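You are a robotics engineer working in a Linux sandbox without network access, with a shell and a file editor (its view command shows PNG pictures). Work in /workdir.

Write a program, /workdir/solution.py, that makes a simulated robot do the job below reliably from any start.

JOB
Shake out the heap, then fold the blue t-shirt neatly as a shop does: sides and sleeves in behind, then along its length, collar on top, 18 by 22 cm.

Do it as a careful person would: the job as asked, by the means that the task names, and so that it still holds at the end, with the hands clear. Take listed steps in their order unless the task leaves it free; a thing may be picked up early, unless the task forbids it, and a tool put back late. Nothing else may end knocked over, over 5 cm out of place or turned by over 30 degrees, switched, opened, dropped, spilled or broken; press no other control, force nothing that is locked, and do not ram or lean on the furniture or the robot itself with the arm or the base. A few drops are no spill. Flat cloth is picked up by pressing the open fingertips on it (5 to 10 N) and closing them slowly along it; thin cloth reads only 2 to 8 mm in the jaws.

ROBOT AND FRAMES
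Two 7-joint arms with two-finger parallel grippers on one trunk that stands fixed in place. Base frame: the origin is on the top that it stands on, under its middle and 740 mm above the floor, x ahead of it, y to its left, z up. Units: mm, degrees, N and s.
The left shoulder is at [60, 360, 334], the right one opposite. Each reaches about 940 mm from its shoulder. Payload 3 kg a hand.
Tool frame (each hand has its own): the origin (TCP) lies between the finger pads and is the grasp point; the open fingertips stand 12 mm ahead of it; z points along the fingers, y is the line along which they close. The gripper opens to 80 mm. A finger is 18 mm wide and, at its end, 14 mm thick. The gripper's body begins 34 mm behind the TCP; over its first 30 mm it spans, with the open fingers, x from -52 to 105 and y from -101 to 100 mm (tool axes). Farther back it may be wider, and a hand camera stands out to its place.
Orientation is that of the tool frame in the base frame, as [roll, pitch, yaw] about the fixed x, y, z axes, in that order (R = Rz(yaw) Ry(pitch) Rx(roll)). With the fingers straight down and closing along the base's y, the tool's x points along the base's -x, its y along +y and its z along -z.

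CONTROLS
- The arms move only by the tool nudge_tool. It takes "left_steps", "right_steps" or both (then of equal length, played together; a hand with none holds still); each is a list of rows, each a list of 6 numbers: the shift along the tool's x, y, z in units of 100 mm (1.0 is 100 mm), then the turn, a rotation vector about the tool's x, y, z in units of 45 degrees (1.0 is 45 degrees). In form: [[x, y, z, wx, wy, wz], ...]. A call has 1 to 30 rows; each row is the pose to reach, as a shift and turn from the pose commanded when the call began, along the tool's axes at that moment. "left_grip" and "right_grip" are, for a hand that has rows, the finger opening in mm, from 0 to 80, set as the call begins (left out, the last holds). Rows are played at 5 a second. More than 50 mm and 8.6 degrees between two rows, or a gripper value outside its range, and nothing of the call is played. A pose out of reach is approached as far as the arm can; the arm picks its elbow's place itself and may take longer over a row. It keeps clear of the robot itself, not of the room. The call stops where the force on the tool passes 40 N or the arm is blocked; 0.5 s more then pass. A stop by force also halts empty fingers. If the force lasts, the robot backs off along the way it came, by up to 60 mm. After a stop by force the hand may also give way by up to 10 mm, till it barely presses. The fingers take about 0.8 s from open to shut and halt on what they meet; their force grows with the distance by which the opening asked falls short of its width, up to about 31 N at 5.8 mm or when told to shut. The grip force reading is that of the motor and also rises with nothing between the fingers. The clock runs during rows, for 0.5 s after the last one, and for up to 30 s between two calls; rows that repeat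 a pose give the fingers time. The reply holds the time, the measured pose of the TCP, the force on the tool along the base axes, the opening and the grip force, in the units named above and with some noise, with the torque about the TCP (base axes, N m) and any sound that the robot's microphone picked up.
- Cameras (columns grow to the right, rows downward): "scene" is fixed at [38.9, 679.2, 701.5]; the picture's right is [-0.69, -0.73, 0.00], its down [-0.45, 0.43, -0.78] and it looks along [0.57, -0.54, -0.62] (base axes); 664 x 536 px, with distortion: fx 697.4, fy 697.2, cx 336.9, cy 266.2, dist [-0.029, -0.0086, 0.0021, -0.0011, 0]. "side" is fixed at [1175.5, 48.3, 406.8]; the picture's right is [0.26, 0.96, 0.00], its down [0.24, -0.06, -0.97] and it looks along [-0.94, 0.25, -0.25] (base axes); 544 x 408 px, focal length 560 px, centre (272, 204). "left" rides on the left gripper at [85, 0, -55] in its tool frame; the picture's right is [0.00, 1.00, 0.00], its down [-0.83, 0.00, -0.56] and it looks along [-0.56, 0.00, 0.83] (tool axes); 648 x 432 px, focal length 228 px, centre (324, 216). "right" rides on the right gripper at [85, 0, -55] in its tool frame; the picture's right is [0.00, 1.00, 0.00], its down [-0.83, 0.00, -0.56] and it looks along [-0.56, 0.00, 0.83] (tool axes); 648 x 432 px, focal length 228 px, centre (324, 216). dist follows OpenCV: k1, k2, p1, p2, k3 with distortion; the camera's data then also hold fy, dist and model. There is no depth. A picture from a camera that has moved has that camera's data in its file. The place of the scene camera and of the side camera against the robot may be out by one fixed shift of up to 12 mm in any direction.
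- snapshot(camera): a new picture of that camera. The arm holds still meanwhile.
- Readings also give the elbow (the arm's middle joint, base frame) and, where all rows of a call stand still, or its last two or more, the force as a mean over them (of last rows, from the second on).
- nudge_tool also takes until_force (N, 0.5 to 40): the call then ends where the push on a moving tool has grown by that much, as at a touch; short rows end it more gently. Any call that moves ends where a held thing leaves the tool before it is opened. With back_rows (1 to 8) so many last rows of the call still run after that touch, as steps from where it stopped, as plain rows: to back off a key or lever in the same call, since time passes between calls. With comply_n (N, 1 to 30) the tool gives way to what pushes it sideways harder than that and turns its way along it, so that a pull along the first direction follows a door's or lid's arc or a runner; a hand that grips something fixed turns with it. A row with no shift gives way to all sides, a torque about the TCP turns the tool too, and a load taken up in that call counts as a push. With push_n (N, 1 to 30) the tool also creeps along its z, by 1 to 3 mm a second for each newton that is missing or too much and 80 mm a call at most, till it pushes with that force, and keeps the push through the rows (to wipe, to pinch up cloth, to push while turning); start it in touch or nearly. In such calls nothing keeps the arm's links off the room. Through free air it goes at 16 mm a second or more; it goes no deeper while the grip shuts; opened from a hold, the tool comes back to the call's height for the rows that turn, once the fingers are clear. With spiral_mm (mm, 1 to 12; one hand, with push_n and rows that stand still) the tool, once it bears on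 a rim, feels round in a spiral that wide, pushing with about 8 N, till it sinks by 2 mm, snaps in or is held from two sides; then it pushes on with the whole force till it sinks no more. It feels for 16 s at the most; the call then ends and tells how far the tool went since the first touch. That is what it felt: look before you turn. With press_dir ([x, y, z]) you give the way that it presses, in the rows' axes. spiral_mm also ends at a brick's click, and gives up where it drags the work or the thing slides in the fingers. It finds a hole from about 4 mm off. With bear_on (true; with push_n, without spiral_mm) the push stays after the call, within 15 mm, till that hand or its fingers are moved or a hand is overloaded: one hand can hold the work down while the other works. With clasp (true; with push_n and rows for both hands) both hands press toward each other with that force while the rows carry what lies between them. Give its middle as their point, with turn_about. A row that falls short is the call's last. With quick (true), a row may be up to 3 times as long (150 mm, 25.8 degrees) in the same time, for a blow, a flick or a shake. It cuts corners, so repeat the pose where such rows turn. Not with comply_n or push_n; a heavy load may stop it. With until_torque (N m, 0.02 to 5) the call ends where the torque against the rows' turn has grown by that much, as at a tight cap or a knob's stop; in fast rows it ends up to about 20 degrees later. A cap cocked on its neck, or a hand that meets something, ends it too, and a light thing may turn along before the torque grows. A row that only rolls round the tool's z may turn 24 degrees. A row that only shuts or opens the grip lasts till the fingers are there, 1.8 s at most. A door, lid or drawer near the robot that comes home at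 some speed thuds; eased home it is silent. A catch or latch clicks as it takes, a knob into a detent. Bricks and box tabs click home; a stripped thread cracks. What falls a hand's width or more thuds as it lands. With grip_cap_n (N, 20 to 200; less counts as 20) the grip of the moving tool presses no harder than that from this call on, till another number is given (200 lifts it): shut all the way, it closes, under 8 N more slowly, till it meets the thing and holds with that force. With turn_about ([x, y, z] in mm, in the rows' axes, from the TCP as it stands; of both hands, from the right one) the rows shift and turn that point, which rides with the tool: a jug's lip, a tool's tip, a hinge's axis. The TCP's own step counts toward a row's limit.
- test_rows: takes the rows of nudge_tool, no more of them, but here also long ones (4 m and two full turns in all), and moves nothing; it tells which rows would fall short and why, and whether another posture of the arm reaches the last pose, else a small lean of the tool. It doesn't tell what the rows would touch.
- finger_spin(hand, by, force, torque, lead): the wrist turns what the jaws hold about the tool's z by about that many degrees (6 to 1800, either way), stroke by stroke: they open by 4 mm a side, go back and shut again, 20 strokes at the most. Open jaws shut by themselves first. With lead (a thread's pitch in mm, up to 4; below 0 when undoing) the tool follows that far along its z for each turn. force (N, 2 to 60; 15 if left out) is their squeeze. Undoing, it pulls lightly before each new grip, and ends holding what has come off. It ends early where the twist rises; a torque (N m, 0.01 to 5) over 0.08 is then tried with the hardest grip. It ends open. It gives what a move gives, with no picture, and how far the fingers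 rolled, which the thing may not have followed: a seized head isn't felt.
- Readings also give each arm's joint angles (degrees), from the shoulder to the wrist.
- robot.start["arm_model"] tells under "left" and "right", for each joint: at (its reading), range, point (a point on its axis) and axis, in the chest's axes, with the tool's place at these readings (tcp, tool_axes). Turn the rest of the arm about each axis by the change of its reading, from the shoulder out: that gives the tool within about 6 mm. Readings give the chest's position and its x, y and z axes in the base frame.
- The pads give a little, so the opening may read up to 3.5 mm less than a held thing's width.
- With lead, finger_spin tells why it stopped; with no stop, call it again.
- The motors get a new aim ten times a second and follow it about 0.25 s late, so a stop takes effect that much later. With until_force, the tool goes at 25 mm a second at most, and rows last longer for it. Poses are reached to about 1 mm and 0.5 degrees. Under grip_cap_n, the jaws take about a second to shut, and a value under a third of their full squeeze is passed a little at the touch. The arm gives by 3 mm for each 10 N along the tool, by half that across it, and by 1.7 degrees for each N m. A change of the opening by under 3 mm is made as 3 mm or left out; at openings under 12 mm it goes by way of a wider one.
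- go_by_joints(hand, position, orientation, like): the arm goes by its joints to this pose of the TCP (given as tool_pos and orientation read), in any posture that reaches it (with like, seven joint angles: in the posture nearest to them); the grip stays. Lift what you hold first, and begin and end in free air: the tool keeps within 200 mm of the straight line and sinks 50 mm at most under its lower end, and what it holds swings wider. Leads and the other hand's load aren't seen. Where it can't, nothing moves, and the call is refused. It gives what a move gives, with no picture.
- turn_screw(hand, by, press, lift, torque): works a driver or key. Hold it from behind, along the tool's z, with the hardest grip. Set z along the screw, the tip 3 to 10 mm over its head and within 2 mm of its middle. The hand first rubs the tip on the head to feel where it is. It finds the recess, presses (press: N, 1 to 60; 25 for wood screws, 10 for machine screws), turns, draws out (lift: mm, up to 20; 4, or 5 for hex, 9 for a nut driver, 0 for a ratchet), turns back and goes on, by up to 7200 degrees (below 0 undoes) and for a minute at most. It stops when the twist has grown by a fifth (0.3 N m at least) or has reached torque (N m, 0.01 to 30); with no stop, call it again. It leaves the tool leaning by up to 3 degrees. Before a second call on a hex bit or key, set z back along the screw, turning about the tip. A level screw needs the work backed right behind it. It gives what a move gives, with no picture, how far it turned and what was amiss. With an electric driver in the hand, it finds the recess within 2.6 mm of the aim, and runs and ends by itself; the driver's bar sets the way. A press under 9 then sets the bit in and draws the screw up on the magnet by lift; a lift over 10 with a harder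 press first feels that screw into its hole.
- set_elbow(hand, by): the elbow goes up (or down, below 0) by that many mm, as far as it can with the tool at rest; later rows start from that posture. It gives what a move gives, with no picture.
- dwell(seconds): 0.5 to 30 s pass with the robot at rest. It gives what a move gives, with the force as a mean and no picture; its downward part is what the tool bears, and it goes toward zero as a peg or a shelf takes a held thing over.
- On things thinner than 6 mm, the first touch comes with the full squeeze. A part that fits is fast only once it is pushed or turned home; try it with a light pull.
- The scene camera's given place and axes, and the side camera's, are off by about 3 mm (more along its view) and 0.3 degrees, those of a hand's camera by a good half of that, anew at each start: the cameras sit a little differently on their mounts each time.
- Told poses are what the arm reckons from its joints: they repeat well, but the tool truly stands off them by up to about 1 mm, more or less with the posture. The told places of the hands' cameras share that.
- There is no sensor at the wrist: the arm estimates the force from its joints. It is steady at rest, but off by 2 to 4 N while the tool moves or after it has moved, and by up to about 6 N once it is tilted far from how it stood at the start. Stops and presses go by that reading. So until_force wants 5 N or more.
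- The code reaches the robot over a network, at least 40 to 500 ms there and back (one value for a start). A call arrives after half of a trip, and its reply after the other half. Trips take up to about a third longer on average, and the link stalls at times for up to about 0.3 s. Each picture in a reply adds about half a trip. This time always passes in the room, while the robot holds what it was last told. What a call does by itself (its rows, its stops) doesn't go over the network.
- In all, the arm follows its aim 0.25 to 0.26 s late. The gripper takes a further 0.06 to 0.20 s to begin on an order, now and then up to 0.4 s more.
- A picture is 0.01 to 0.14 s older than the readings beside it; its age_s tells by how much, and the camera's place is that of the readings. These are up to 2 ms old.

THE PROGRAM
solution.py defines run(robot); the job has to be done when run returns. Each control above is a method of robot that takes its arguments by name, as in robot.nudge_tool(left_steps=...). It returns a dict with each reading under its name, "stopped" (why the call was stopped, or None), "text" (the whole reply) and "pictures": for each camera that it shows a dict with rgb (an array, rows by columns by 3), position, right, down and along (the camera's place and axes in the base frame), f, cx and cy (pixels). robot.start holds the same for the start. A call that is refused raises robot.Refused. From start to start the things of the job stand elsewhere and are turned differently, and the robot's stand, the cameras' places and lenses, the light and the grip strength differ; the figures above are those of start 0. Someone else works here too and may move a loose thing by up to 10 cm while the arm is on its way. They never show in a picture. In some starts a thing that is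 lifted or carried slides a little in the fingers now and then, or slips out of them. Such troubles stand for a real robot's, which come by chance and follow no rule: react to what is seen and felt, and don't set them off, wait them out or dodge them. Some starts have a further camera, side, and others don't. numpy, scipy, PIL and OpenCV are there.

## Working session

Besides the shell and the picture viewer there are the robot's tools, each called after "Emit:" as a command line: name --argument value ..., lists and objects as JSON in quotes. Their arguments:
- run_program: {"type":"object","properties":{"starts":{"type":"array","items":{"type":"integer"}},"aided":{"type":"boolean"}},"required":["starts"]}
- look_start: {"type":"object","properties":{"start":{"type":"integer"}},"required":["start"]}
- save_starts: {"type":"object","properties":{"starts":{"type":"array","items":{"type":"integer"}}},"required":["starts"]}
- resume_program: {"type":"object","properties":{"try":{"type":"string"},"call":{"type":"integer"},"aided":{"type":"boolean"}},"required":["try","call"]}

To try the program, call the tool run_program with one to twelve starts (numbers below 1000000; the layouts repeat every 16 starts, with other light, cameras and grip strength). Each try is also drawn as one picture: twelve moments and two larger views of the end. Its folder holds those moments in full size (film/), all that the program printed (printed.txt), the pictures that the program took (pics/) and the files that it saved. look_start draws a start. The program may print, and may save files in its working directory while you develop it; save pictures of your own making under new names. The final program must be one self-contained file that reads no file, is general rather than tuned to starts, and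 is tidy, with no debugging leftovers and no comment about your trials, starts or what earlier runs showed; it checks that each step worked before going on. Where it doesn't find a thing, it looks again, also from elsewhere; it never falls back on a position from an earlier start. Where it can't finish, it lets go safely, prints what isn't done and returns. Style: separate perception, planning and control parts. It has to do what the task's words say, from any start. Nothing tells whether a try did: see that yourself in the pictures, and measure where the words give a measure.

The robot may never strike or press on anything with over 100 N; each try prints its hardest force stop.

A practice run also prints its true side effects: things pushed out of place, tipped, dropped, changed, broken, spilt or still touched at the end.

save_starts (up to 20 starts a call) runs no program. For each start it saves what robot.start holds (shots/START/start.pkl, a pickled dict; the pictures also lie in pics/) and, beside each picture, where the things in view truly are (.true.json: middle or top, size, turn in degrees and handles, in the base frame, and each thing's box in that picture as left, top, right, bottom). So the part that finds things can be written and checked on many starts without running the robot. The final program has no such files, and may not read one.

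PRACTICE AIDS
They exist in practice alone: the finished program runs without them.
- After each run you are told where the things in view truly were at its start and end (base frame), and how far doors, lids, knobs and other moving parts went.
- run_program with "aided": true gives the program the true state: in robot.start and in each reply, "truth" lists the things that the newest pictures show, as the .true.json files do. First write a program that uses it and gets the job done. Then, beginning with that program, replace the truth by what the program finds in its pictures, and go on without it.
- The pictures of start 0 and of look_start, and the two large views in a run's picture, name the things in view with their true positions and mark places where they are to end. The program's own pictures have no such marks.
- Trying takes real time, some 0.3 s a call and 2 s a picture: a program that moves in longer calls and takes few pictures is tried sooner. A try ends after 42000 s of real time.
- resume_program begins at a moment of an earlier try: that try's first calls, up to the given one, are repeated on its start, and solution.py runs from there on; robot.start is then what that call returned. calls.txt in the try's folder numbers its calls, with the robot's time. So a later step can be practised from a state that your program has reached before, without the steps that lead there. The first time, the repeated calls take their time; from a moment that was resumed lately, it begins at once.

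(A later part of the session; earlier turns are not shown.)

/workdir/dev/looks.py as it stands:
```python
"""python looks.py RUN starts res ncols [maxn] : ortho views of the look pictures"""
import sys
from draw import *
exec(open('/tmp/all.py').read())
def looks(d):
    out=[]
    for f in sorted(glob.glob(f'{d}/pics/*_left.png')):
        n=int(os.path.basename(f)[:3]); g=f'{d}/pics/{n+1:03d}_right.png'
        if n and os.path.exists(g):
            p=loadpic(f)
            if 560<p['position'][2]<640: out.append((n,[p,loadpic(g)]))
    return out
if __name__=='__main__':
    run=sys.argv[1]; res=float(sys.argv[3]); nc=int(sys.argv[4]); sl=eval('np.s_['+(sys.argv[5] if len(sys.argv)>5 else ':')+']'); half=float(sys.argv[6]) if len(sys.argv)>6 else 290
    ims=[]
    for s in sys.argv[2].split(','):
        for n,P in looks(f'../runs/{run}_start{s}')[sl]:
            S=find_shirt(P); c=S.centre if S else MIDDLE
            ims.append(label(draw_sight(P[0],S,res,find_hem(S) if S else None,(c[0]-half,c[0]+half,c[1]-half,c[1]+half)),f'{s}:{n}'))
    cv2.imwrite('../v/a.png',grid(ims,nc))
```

Emit:
run_program --starts '[164,167,169,170,40213,77778,250006,318411,502919,640009,813374,951236]'

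```text
start 164: the program ran to its end; ended at 240 s after 125 calls; force stops 3, the hardest at 72 N; side effects: none; picture: runs/019_start164/film.png
truly, at the start (base frame, mm): blue t-shirt middle [481.0, 410.0, 32.0], its own corners (two of the hem, then the upper outer ends) [[558.0, 392.0, 1.0], [487.0, 405.0, 1.0], [462.0, 519.0, 1.0], [512.0, 321.0, 1.0]], the middle of its top edge [407.0, 456.0, 5.0], 20% lying open
truly, at the end (base frame, mm): blue t-shirt middle [324.0, 83.0, 14.0], its own corners (two of the hem, then the upper outer ends) [[258.0, 126.0, 14.0], [281.0, 155.0, 8.0], [359.0, 112.0, 14.0], [295.0, 76.0, 10.0]], the middle of its top edge [244.0, 161.0, 2.0], 27% lying open
Shaking the shirt out by two corners
Shaking the shirt out by its hem
Folding a side in
Folding a side in
Folding the collar end over
Smoothing the collar
The shirt measures 180 by 220 mm
The shirt is folded

start 167: the program ran to its end; ended at 214 s after 124 calls; force stops 0; side effects: none; picture: runs/019_start167/film.png
truly, at the start (base frame, mm): blue t-shirt middle [373.0, -8.0, 32.0], its own corners (two of the hem, then the upper outer ends) [[410.0, -77.0, 1.0], [372.0, -15.0, 1.0], [441.0, 79.0, 1.0], [326.0, -90.0, 1.0]], the middle of its top edge [358.0, 78.0, 5.0], 21% lying open
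truly, at the end (base frame, mm): blue t-shirt middle [417.0, 278.0, 14.0], its own corners (two of the hem, then the upper outer ends) [[462.0, 370.0, 16.0], [495.0, 336.0, 10.0], [449.0, 257.0, 21.0], [382.0, 266.0, 14.0]], the middle of its top edge [476.0, 365.0, 11.0], 26% lying open
Shaking the shirt out by two corners
Shaking the shirt out by its hem
Folding a side in
Folding a side in
Folding the collar end over
Smoothing the collar
The shirt measures 182 by 213 mm
The shirt is folded

start 169: the program ran to its end; ended at 220 s after 136 calls; force stops 1, the hardest at 56 N; side effects: none; picture: runs/019_start169/film.png
truly, at the start (base frame, mm): blue t-shirt middle [299.0, 9.0, 32.0], its own corners (two of the hem, then the upper outer ends) [[378.0, 14.0, 1.0], [306.0, 5.0, 1.0], [249.0, 107.0, 1.0], [355.0, -68.0, 1.0]], the middle of its top edge [215.0, 30.0, 5.0], 21% lying open
truly, at the end (base frame, mm): blue t-shirt middle [303.0, 80.0, 14.0], its own corners (two of the hem, then the upper outer ends) [[287.0, 173.0, 10.0], [326.0, 172.0, 15.0], [322.0, 88.0, 5.0], [269.0, 49.0, 17.0]], the middle of its top edge [288.0, 182.0, 11.0], 26% lying open
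Shaking the shirt out by two corners
Shaking the shirt out by its hem
Folding a side in
Folding a side in
Folding the collar end over
Smoothing the collar
The shirt measures 180 by 214 mm
The shirt is folded

start 170: the program ran to its end; ended at 239 s after 136 calls; force stops 0; side effects: none; picture: runs/019_start170/film.png
truly, at the start (base frame, mm): blue t-shirt middle [488.0, 458.0, 32.0], its own corners (two of the hem, then the upper outer ends) [[566.0, 476.0, 1.0], [496.0, 456.0, 1.0], [424.0, 548.0, 1.0], [555.0, 391.0, 1.0]], the middle of its top edge [402.0, 468.0, 5.0], 20% lying open
truly, at the end (base frame, mm): blue t-shirt middle [310.0, -102.0, 15.0], its own corners (two of the hem, then the upper outer ends) [[265.0, -170.0, 6.0], [251.0, -135.0, 12.0], [285.0, -79.0, 20.0], [318.0, -121.0, 14.0]], the middle of its top edge [227.0, -173.0, 2.0], 27% lying open
Drawing a corner within reach of both hands
Shaking the shirt out by two corners
Shaking the shirt out by its hem
Folding a side in
Folding a side in
Folding the collar end over
Smoothing the collar
The shirt measures 184 by 212 mm
The shirt is folded

start 40213: the program ran to its end; ended at 250 s after 174 calls; force stops 1, the hardest at 53 N; side effects: none; picture: runs/019_start40213/film.png
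truly, at the start (base frame, mm): blue t-shirt middle [462.0, 420.0, 32.0], its own corners (two of the hem, then the upper outer ends) [[540.0, 435.0, 1.0], [469.0, 417.0, 1.0], [400.0, 511.0, 1.0], [527.0, 351.0, 1.0]], the middle of its top edge [376.0, 431.0, 5.0], 21% lying open
truly, at the end (base frame, mm): blue t-shirt middle [459.0, 140.0, 14.0], its own corners (two of the hem, then the upper outer ends) [[464.0, 215.0, 10.0], [494.0, 214.0, 14.0], [502.0, 141.0, 11.0], [414.0, 155.0, 13.0]], the middle of its top edge [500.0, 240.0, 6.0], 27% lying open
Drawing a corner within reach of both hands
Shaking the shirt out by two corners
Shaking the shirt out by its hem
Folding a side in
Folding a side in
Folding the collar end over
Smoothing the collar
The shirt measures 182 by 226 mm
The shirt is folded

start 77778: the program ran to its end; ended at 196 s after 132 calls; force stops 0; side effects: none; picture: runs/019_start77778/film.png
truly, at the start (base frame, mm): blue t-shirt middle [324.0, -15.0, 32.0], its own corners (two of the hem, then the upper outer ends) [[396.0, -48.0, 1.0], [328.0, -22.0, 1.0], [326.0, 95.0, 1.0], [337.0, -109.0, 1.0]], the middle of its top edge [260.0, 43.0, 5.0], 20% lying open
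truly, at the end (base frame, mm): blue t-shirt middle [466.0, 206.0, 13.0], its own corners (two of the hem, then the upper outer ends) [[508.0, 295.0, 15.0], [546.0, 247.0, 14.0], [494.0, 193.0, 21.0], [446.0, 209.0, 5.0]], the middle of its top edge [530.0, 285.0, 4.0], 27% lying open
Shaking the shirt out by two corners
Shaking the shirt out by its hem
Folding a side in
Folding a side in
Folding the collar end over
Smoothing the collar
The shirt measures 180 by 225 mm
The shirt is folded

start 250006: the program ran to its end; ended at 217 s after 130 calls; force stops 0; side effects: none; picture: runs/019_start250006/film.png
truly, at the start (base frame, mm): blue t-shirt middle [307.0, 4.0, 32.0], its own corners (two of the hem, then the upper outer ends) [[368.0, -47.0, 1.0], [309.0, -4.0, 1.0], [338.0, 109.0, 1.0], [294.0, -90.0, 1.0]], the middle of its top edge [261.0, 78.0, 5.0], 20% lying open
truly, at the end (base frame, mm): blue t-shirt middle [492.0, 183.0, 15.0], its own corners (two of the hem, then the upper outer ends) [[561.0, 261.0, 17.0], [573.0, 214.0, 9.0], [518.0, 151.0, 14.0], [455.0, 196.0, 9.0]], the middle of its top edge [565.0, 256.0, 15.0], 25% lying open
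Shaking the shirt out by two corners
Shaking the shirt out by its hem
Folding a side in
Folding a side in
Folding the collar end over
Smoothing the collar
The shirt measures 173 by 210 mm
The shirt is folded

start 318411: the program ran to its end; ended at 222 s after 142 calls; force stops 1, the hardest at 47 N; side effects: none; picture: runs/019_start318411/film.png
truly, at the start (base frame, mm): blue t-shirt middle [444.0, -10.0, 32.0], its own corners (two of the hem, then the upper outer ends) [[523.0, -21.0, 1.0], [450.0, -14.0, 1.0], [415.0, 97.0, 1.0], [483.0, -96.0, 1.0]], the middle of its top edge [367.0, 29.0, 5.0], 21% lying open
truly, at the end (base frame, mm): blue t-shirt middle [278.0, -37.0, 14.0], its own corners (two of the hem, then the upper outer ends) [[191.0, -50.0, 12.0], [199.0, -8.0, 8.0], [272.0, 16.0, 15.0], [294.0, -57.0, 12.0]], the middle of its top edge [171.0, -51.0, 2.0], 27% lying open
Shaking the shirt out by two corners
Shaking the shirt out by its hem
Folding a side in
Folding a side in
Folding the collar end over
Smoothing the collar
The shirt measures 178 by 216 mm
The shirt is folded

start 502919: the program ran to its end; ended at 238 s after 130 calls; force stops 1, the hardest at 50 N; side effects: none; picture: runs/019_start502919/film.png
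truly, at the start (base frame, mm): blue t-shirt middle [373.0, -8.0, 32.0], its own corners (two of the hem, then the upper outer ends) [[410.0, -77.0, 1.0], [372.0, -15.0, 1.0], [441.0, 79.0, 1.0], [326.0, -90.0, 1.0]], the middle of its top edge [358.0, 78.0, 5.0], 21% lying open
truly, at the end (base frame, mm): blue t-shirt middle [462.0, 162.0, 15.0], its own corners (two of the hem, then the upper outer ends) [[502.0, 275.0, 11.0], [550.0, 206.0, 14.0], [478.0, 142.0, 12.0], [414.0, 149.0, 18.0]], the middle of its top edge [517.0, 247.0, 7.0], 28% lying open
Shaking the shirt out by two corners
Shaking the shirt out by its hem
Folding a side in
Folding a side in
Folding the collar end over
Smoothing the collar
The shirt measures 191 by 210 mm
The shirt is folded

start 640009: the program ran to its end; ended at 224 s after 136 calls; force stops 2, the hardest at 57 N; side effects: none; picture: runs/019_start640009/film.png
truly, at the start (base frame, mm): blue t-shirt middle [299.0, 9.0, 32.0], its own corners (two of the hem, then the upper outer ends) [[378.0, 14.0, 1.0], [306.0, 5.0, 1.0], [249.0, 107.0, 1.0], [355.0, -68.0, 1.0]], the middle of its top edge [215.0, 31.0, 5.0], 21% lying open
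truly, at the end (base frame, mm): blue t-shirt middle [307.0, 164.0, 15.0], its own corners (two of the hem, then the upper outer ends) [[320.0, 234.0, 8.0], [368.0, 234.0, 11.0], [355.0, 161.0, 9.0], [299.0, 159.0, 8.0]], the middle of its top edge [347.0, 260.0, 4.0], 26% lying open
Shaking the shirt out by two corners
Shaking the shirt out by its hem
Folding a side in
Folding a side in
Folding the collar end over
Smoothing the collar
The shirt measures 184 by 217 mm
The shirt is folded

start 813374: the program ran to its end; ended at 217 s after 123 calls; force stops 3, the hardest at 69 N; side effects: none; picture: runs/019_start813374/film.png
truly, at the start (base frame, mm): blue t-shirt middle [381.0, 14.0, 32.0], its own corners (two of the hem, then the upper outer ends) [[446.0, -31.0, 1.0], [384.0, 7.0, 1.0], [403.0, 122.0, 1.0], [377.0, -80.0, 1.0]], the middle of its top edge [329.0, 84.0, 5.0], 21% lying open
truly, at the end (base frame, mm): blue t-shirt middle [418.0, 238.0, 14.0], its own corners (two of the hem, then the upper outer ends) [[434.0, 333.0, 11.0], [471.0, 315.0, 17.0], [453.0, 216.0, 18.0], [390.0, 246.0, 15.0]], the middle of its top edge [453.0, 332.0, 7.0], 26% lying open
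Shaking the shirt out by two corners
Shaking the shirt out by its hem
Folding a side in
Folding a side in
Folding the collar end over
Smoothing the collar
The shirt measures 176 by 215 mm
The shirt is folded

start 951236: the program ran to its end; ended at 206 s after 122 calls; force stops 0; side effects: none; picture: runs/019_start951236/film.png
truly, at the start (base frame, mm): blue t-shirt middle [481.0, 410.0, 32.0], its own corners (two of the hem, then the upper outer ends) [[558.0, 392.0, 1.0], [487.0, 405.0, 1.0], [462.0, 519.0, 1.0], [512.0, 321.0, 1.0]], the middle of its top edge [407.0, 456.0, 5.0], 20% lying open; brown mailer right front ear middle [501.0, -35.0, -166.0], turned to -0.0 degrees (shut 90.0, open 0.0)
truly, at the end (base frame, mm): blue t-shirt middle [321.0, -98.0, 14.0], its own corners (two of the hem, then the upper outer ends) [[270.0, -160.0, 10.0], [237.0, -136.0, 10.0], [272.0, -97.0, 10.0], [345.0, -105.0, 12.0]], the middle of its top edge [252.0, -175.0, 2.0], 26% lying open
truly, parts that move: brown mailer right front ear turns from 90 (shut) to 0 (open) degrees: -0 at the start, -0 to -0 on the way, -0 at the end; brown mailer front wall turns from 90 (shut) to 0 (open) degrees: 0 at the start, 0 to 0 on the way, 0 at the end
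Shaking the shirt out by two corners
Shaking the shirt out by its hem
Folding a side in
Folding a side in
Folding the collar end over
Smoothing the collar
The shirt measures 174 by 222 mm
The shirt is folded
```

```bash
cd /workdir/dev; python packs.py $(for s in 164 167 169 170 40213 77778 250006 318411 502919 640009 813374 951236; do echo 019_start$s; done) | tr '\n' ';'; cmp ../solution.py old17/all18.py && echo "solution.py is the version that was run"; grep -n "open(\|truth\|pickle\|import " ../solution.py; grep -c "Setback\|Not right\|Not flat" ../runs/01[89]_start*/printed.txt | grep -v ":0"
```

```text
019_start164 [] ;019_start167 [] ;019_start169 [] ;019_start170 [] ;019_start40213 [] ;019_start77778 [] ;019_start250006 [] ;019_start318411 [] ;019_start502919 [] ;019_start640009 [] ;019_start813374 [] ;019_start951236 [] ;solution.py is the version that was run
11:import re
12:from contextlib import suppress
13:from dataclasses import dataclass
14:from itertools import combinations, islice, permutations, product
16:import cv2
17:import numpy as np
18:from scipy import ndimage
19:from scipy.spatial.transform import Rotation
../runs/018_start162/printed.txt:2
```

View /workdir/v/a.png

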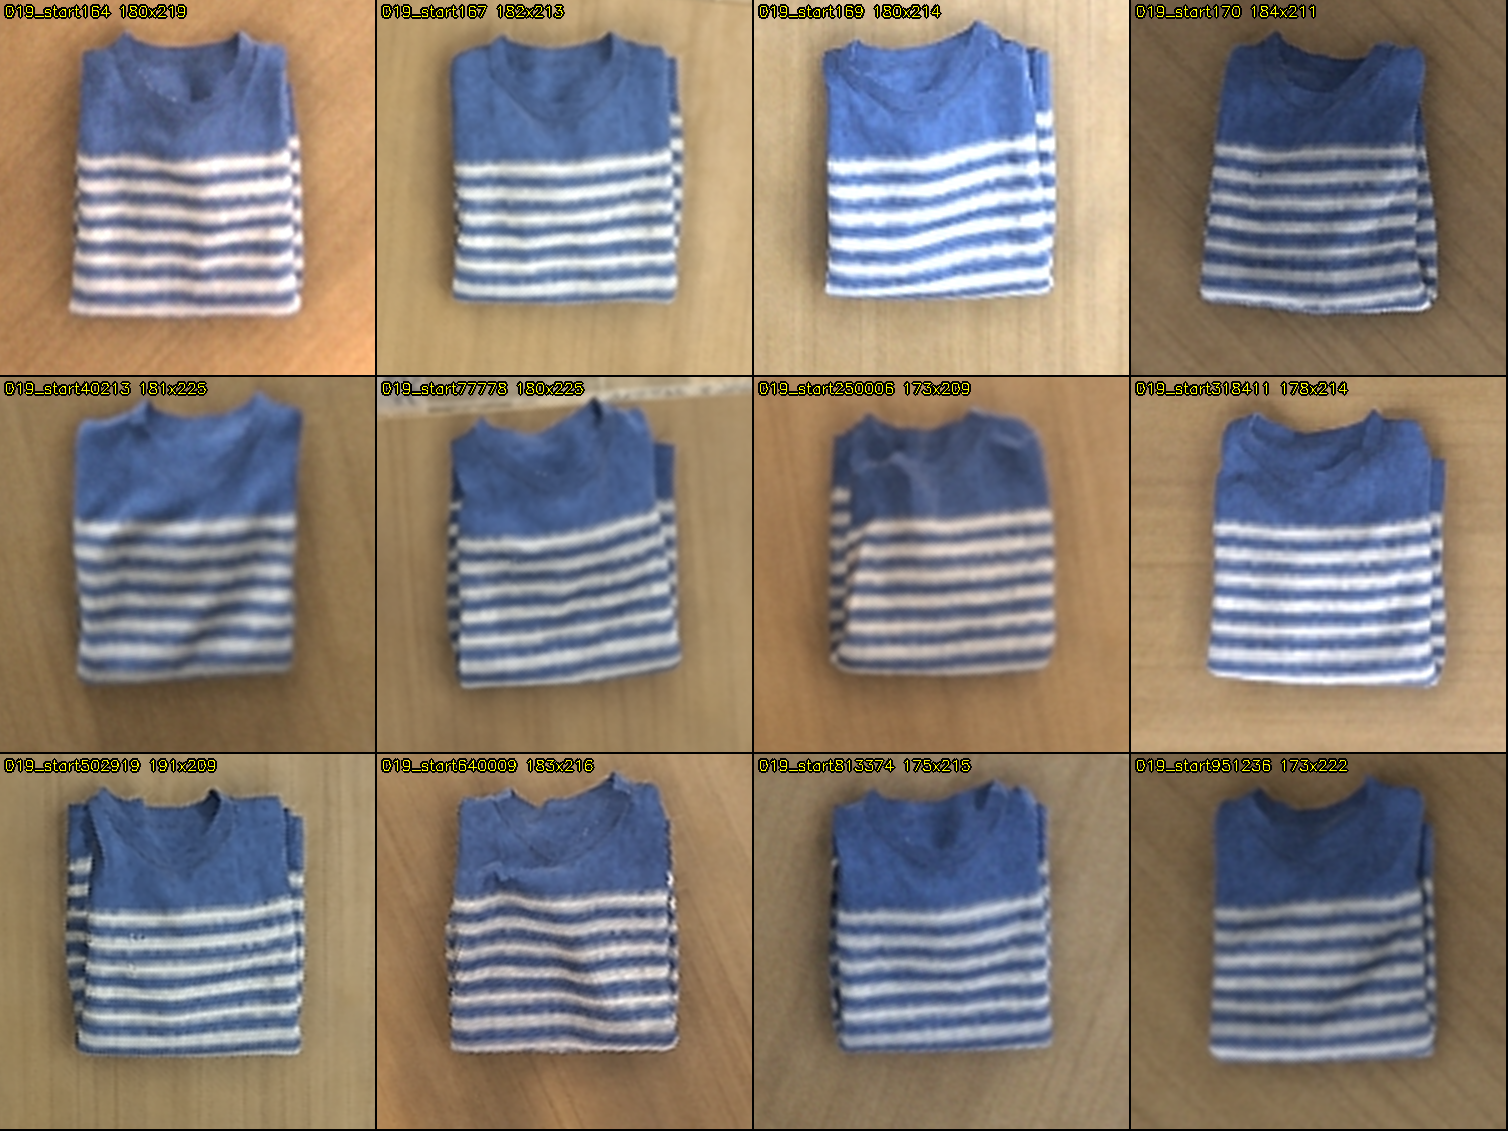

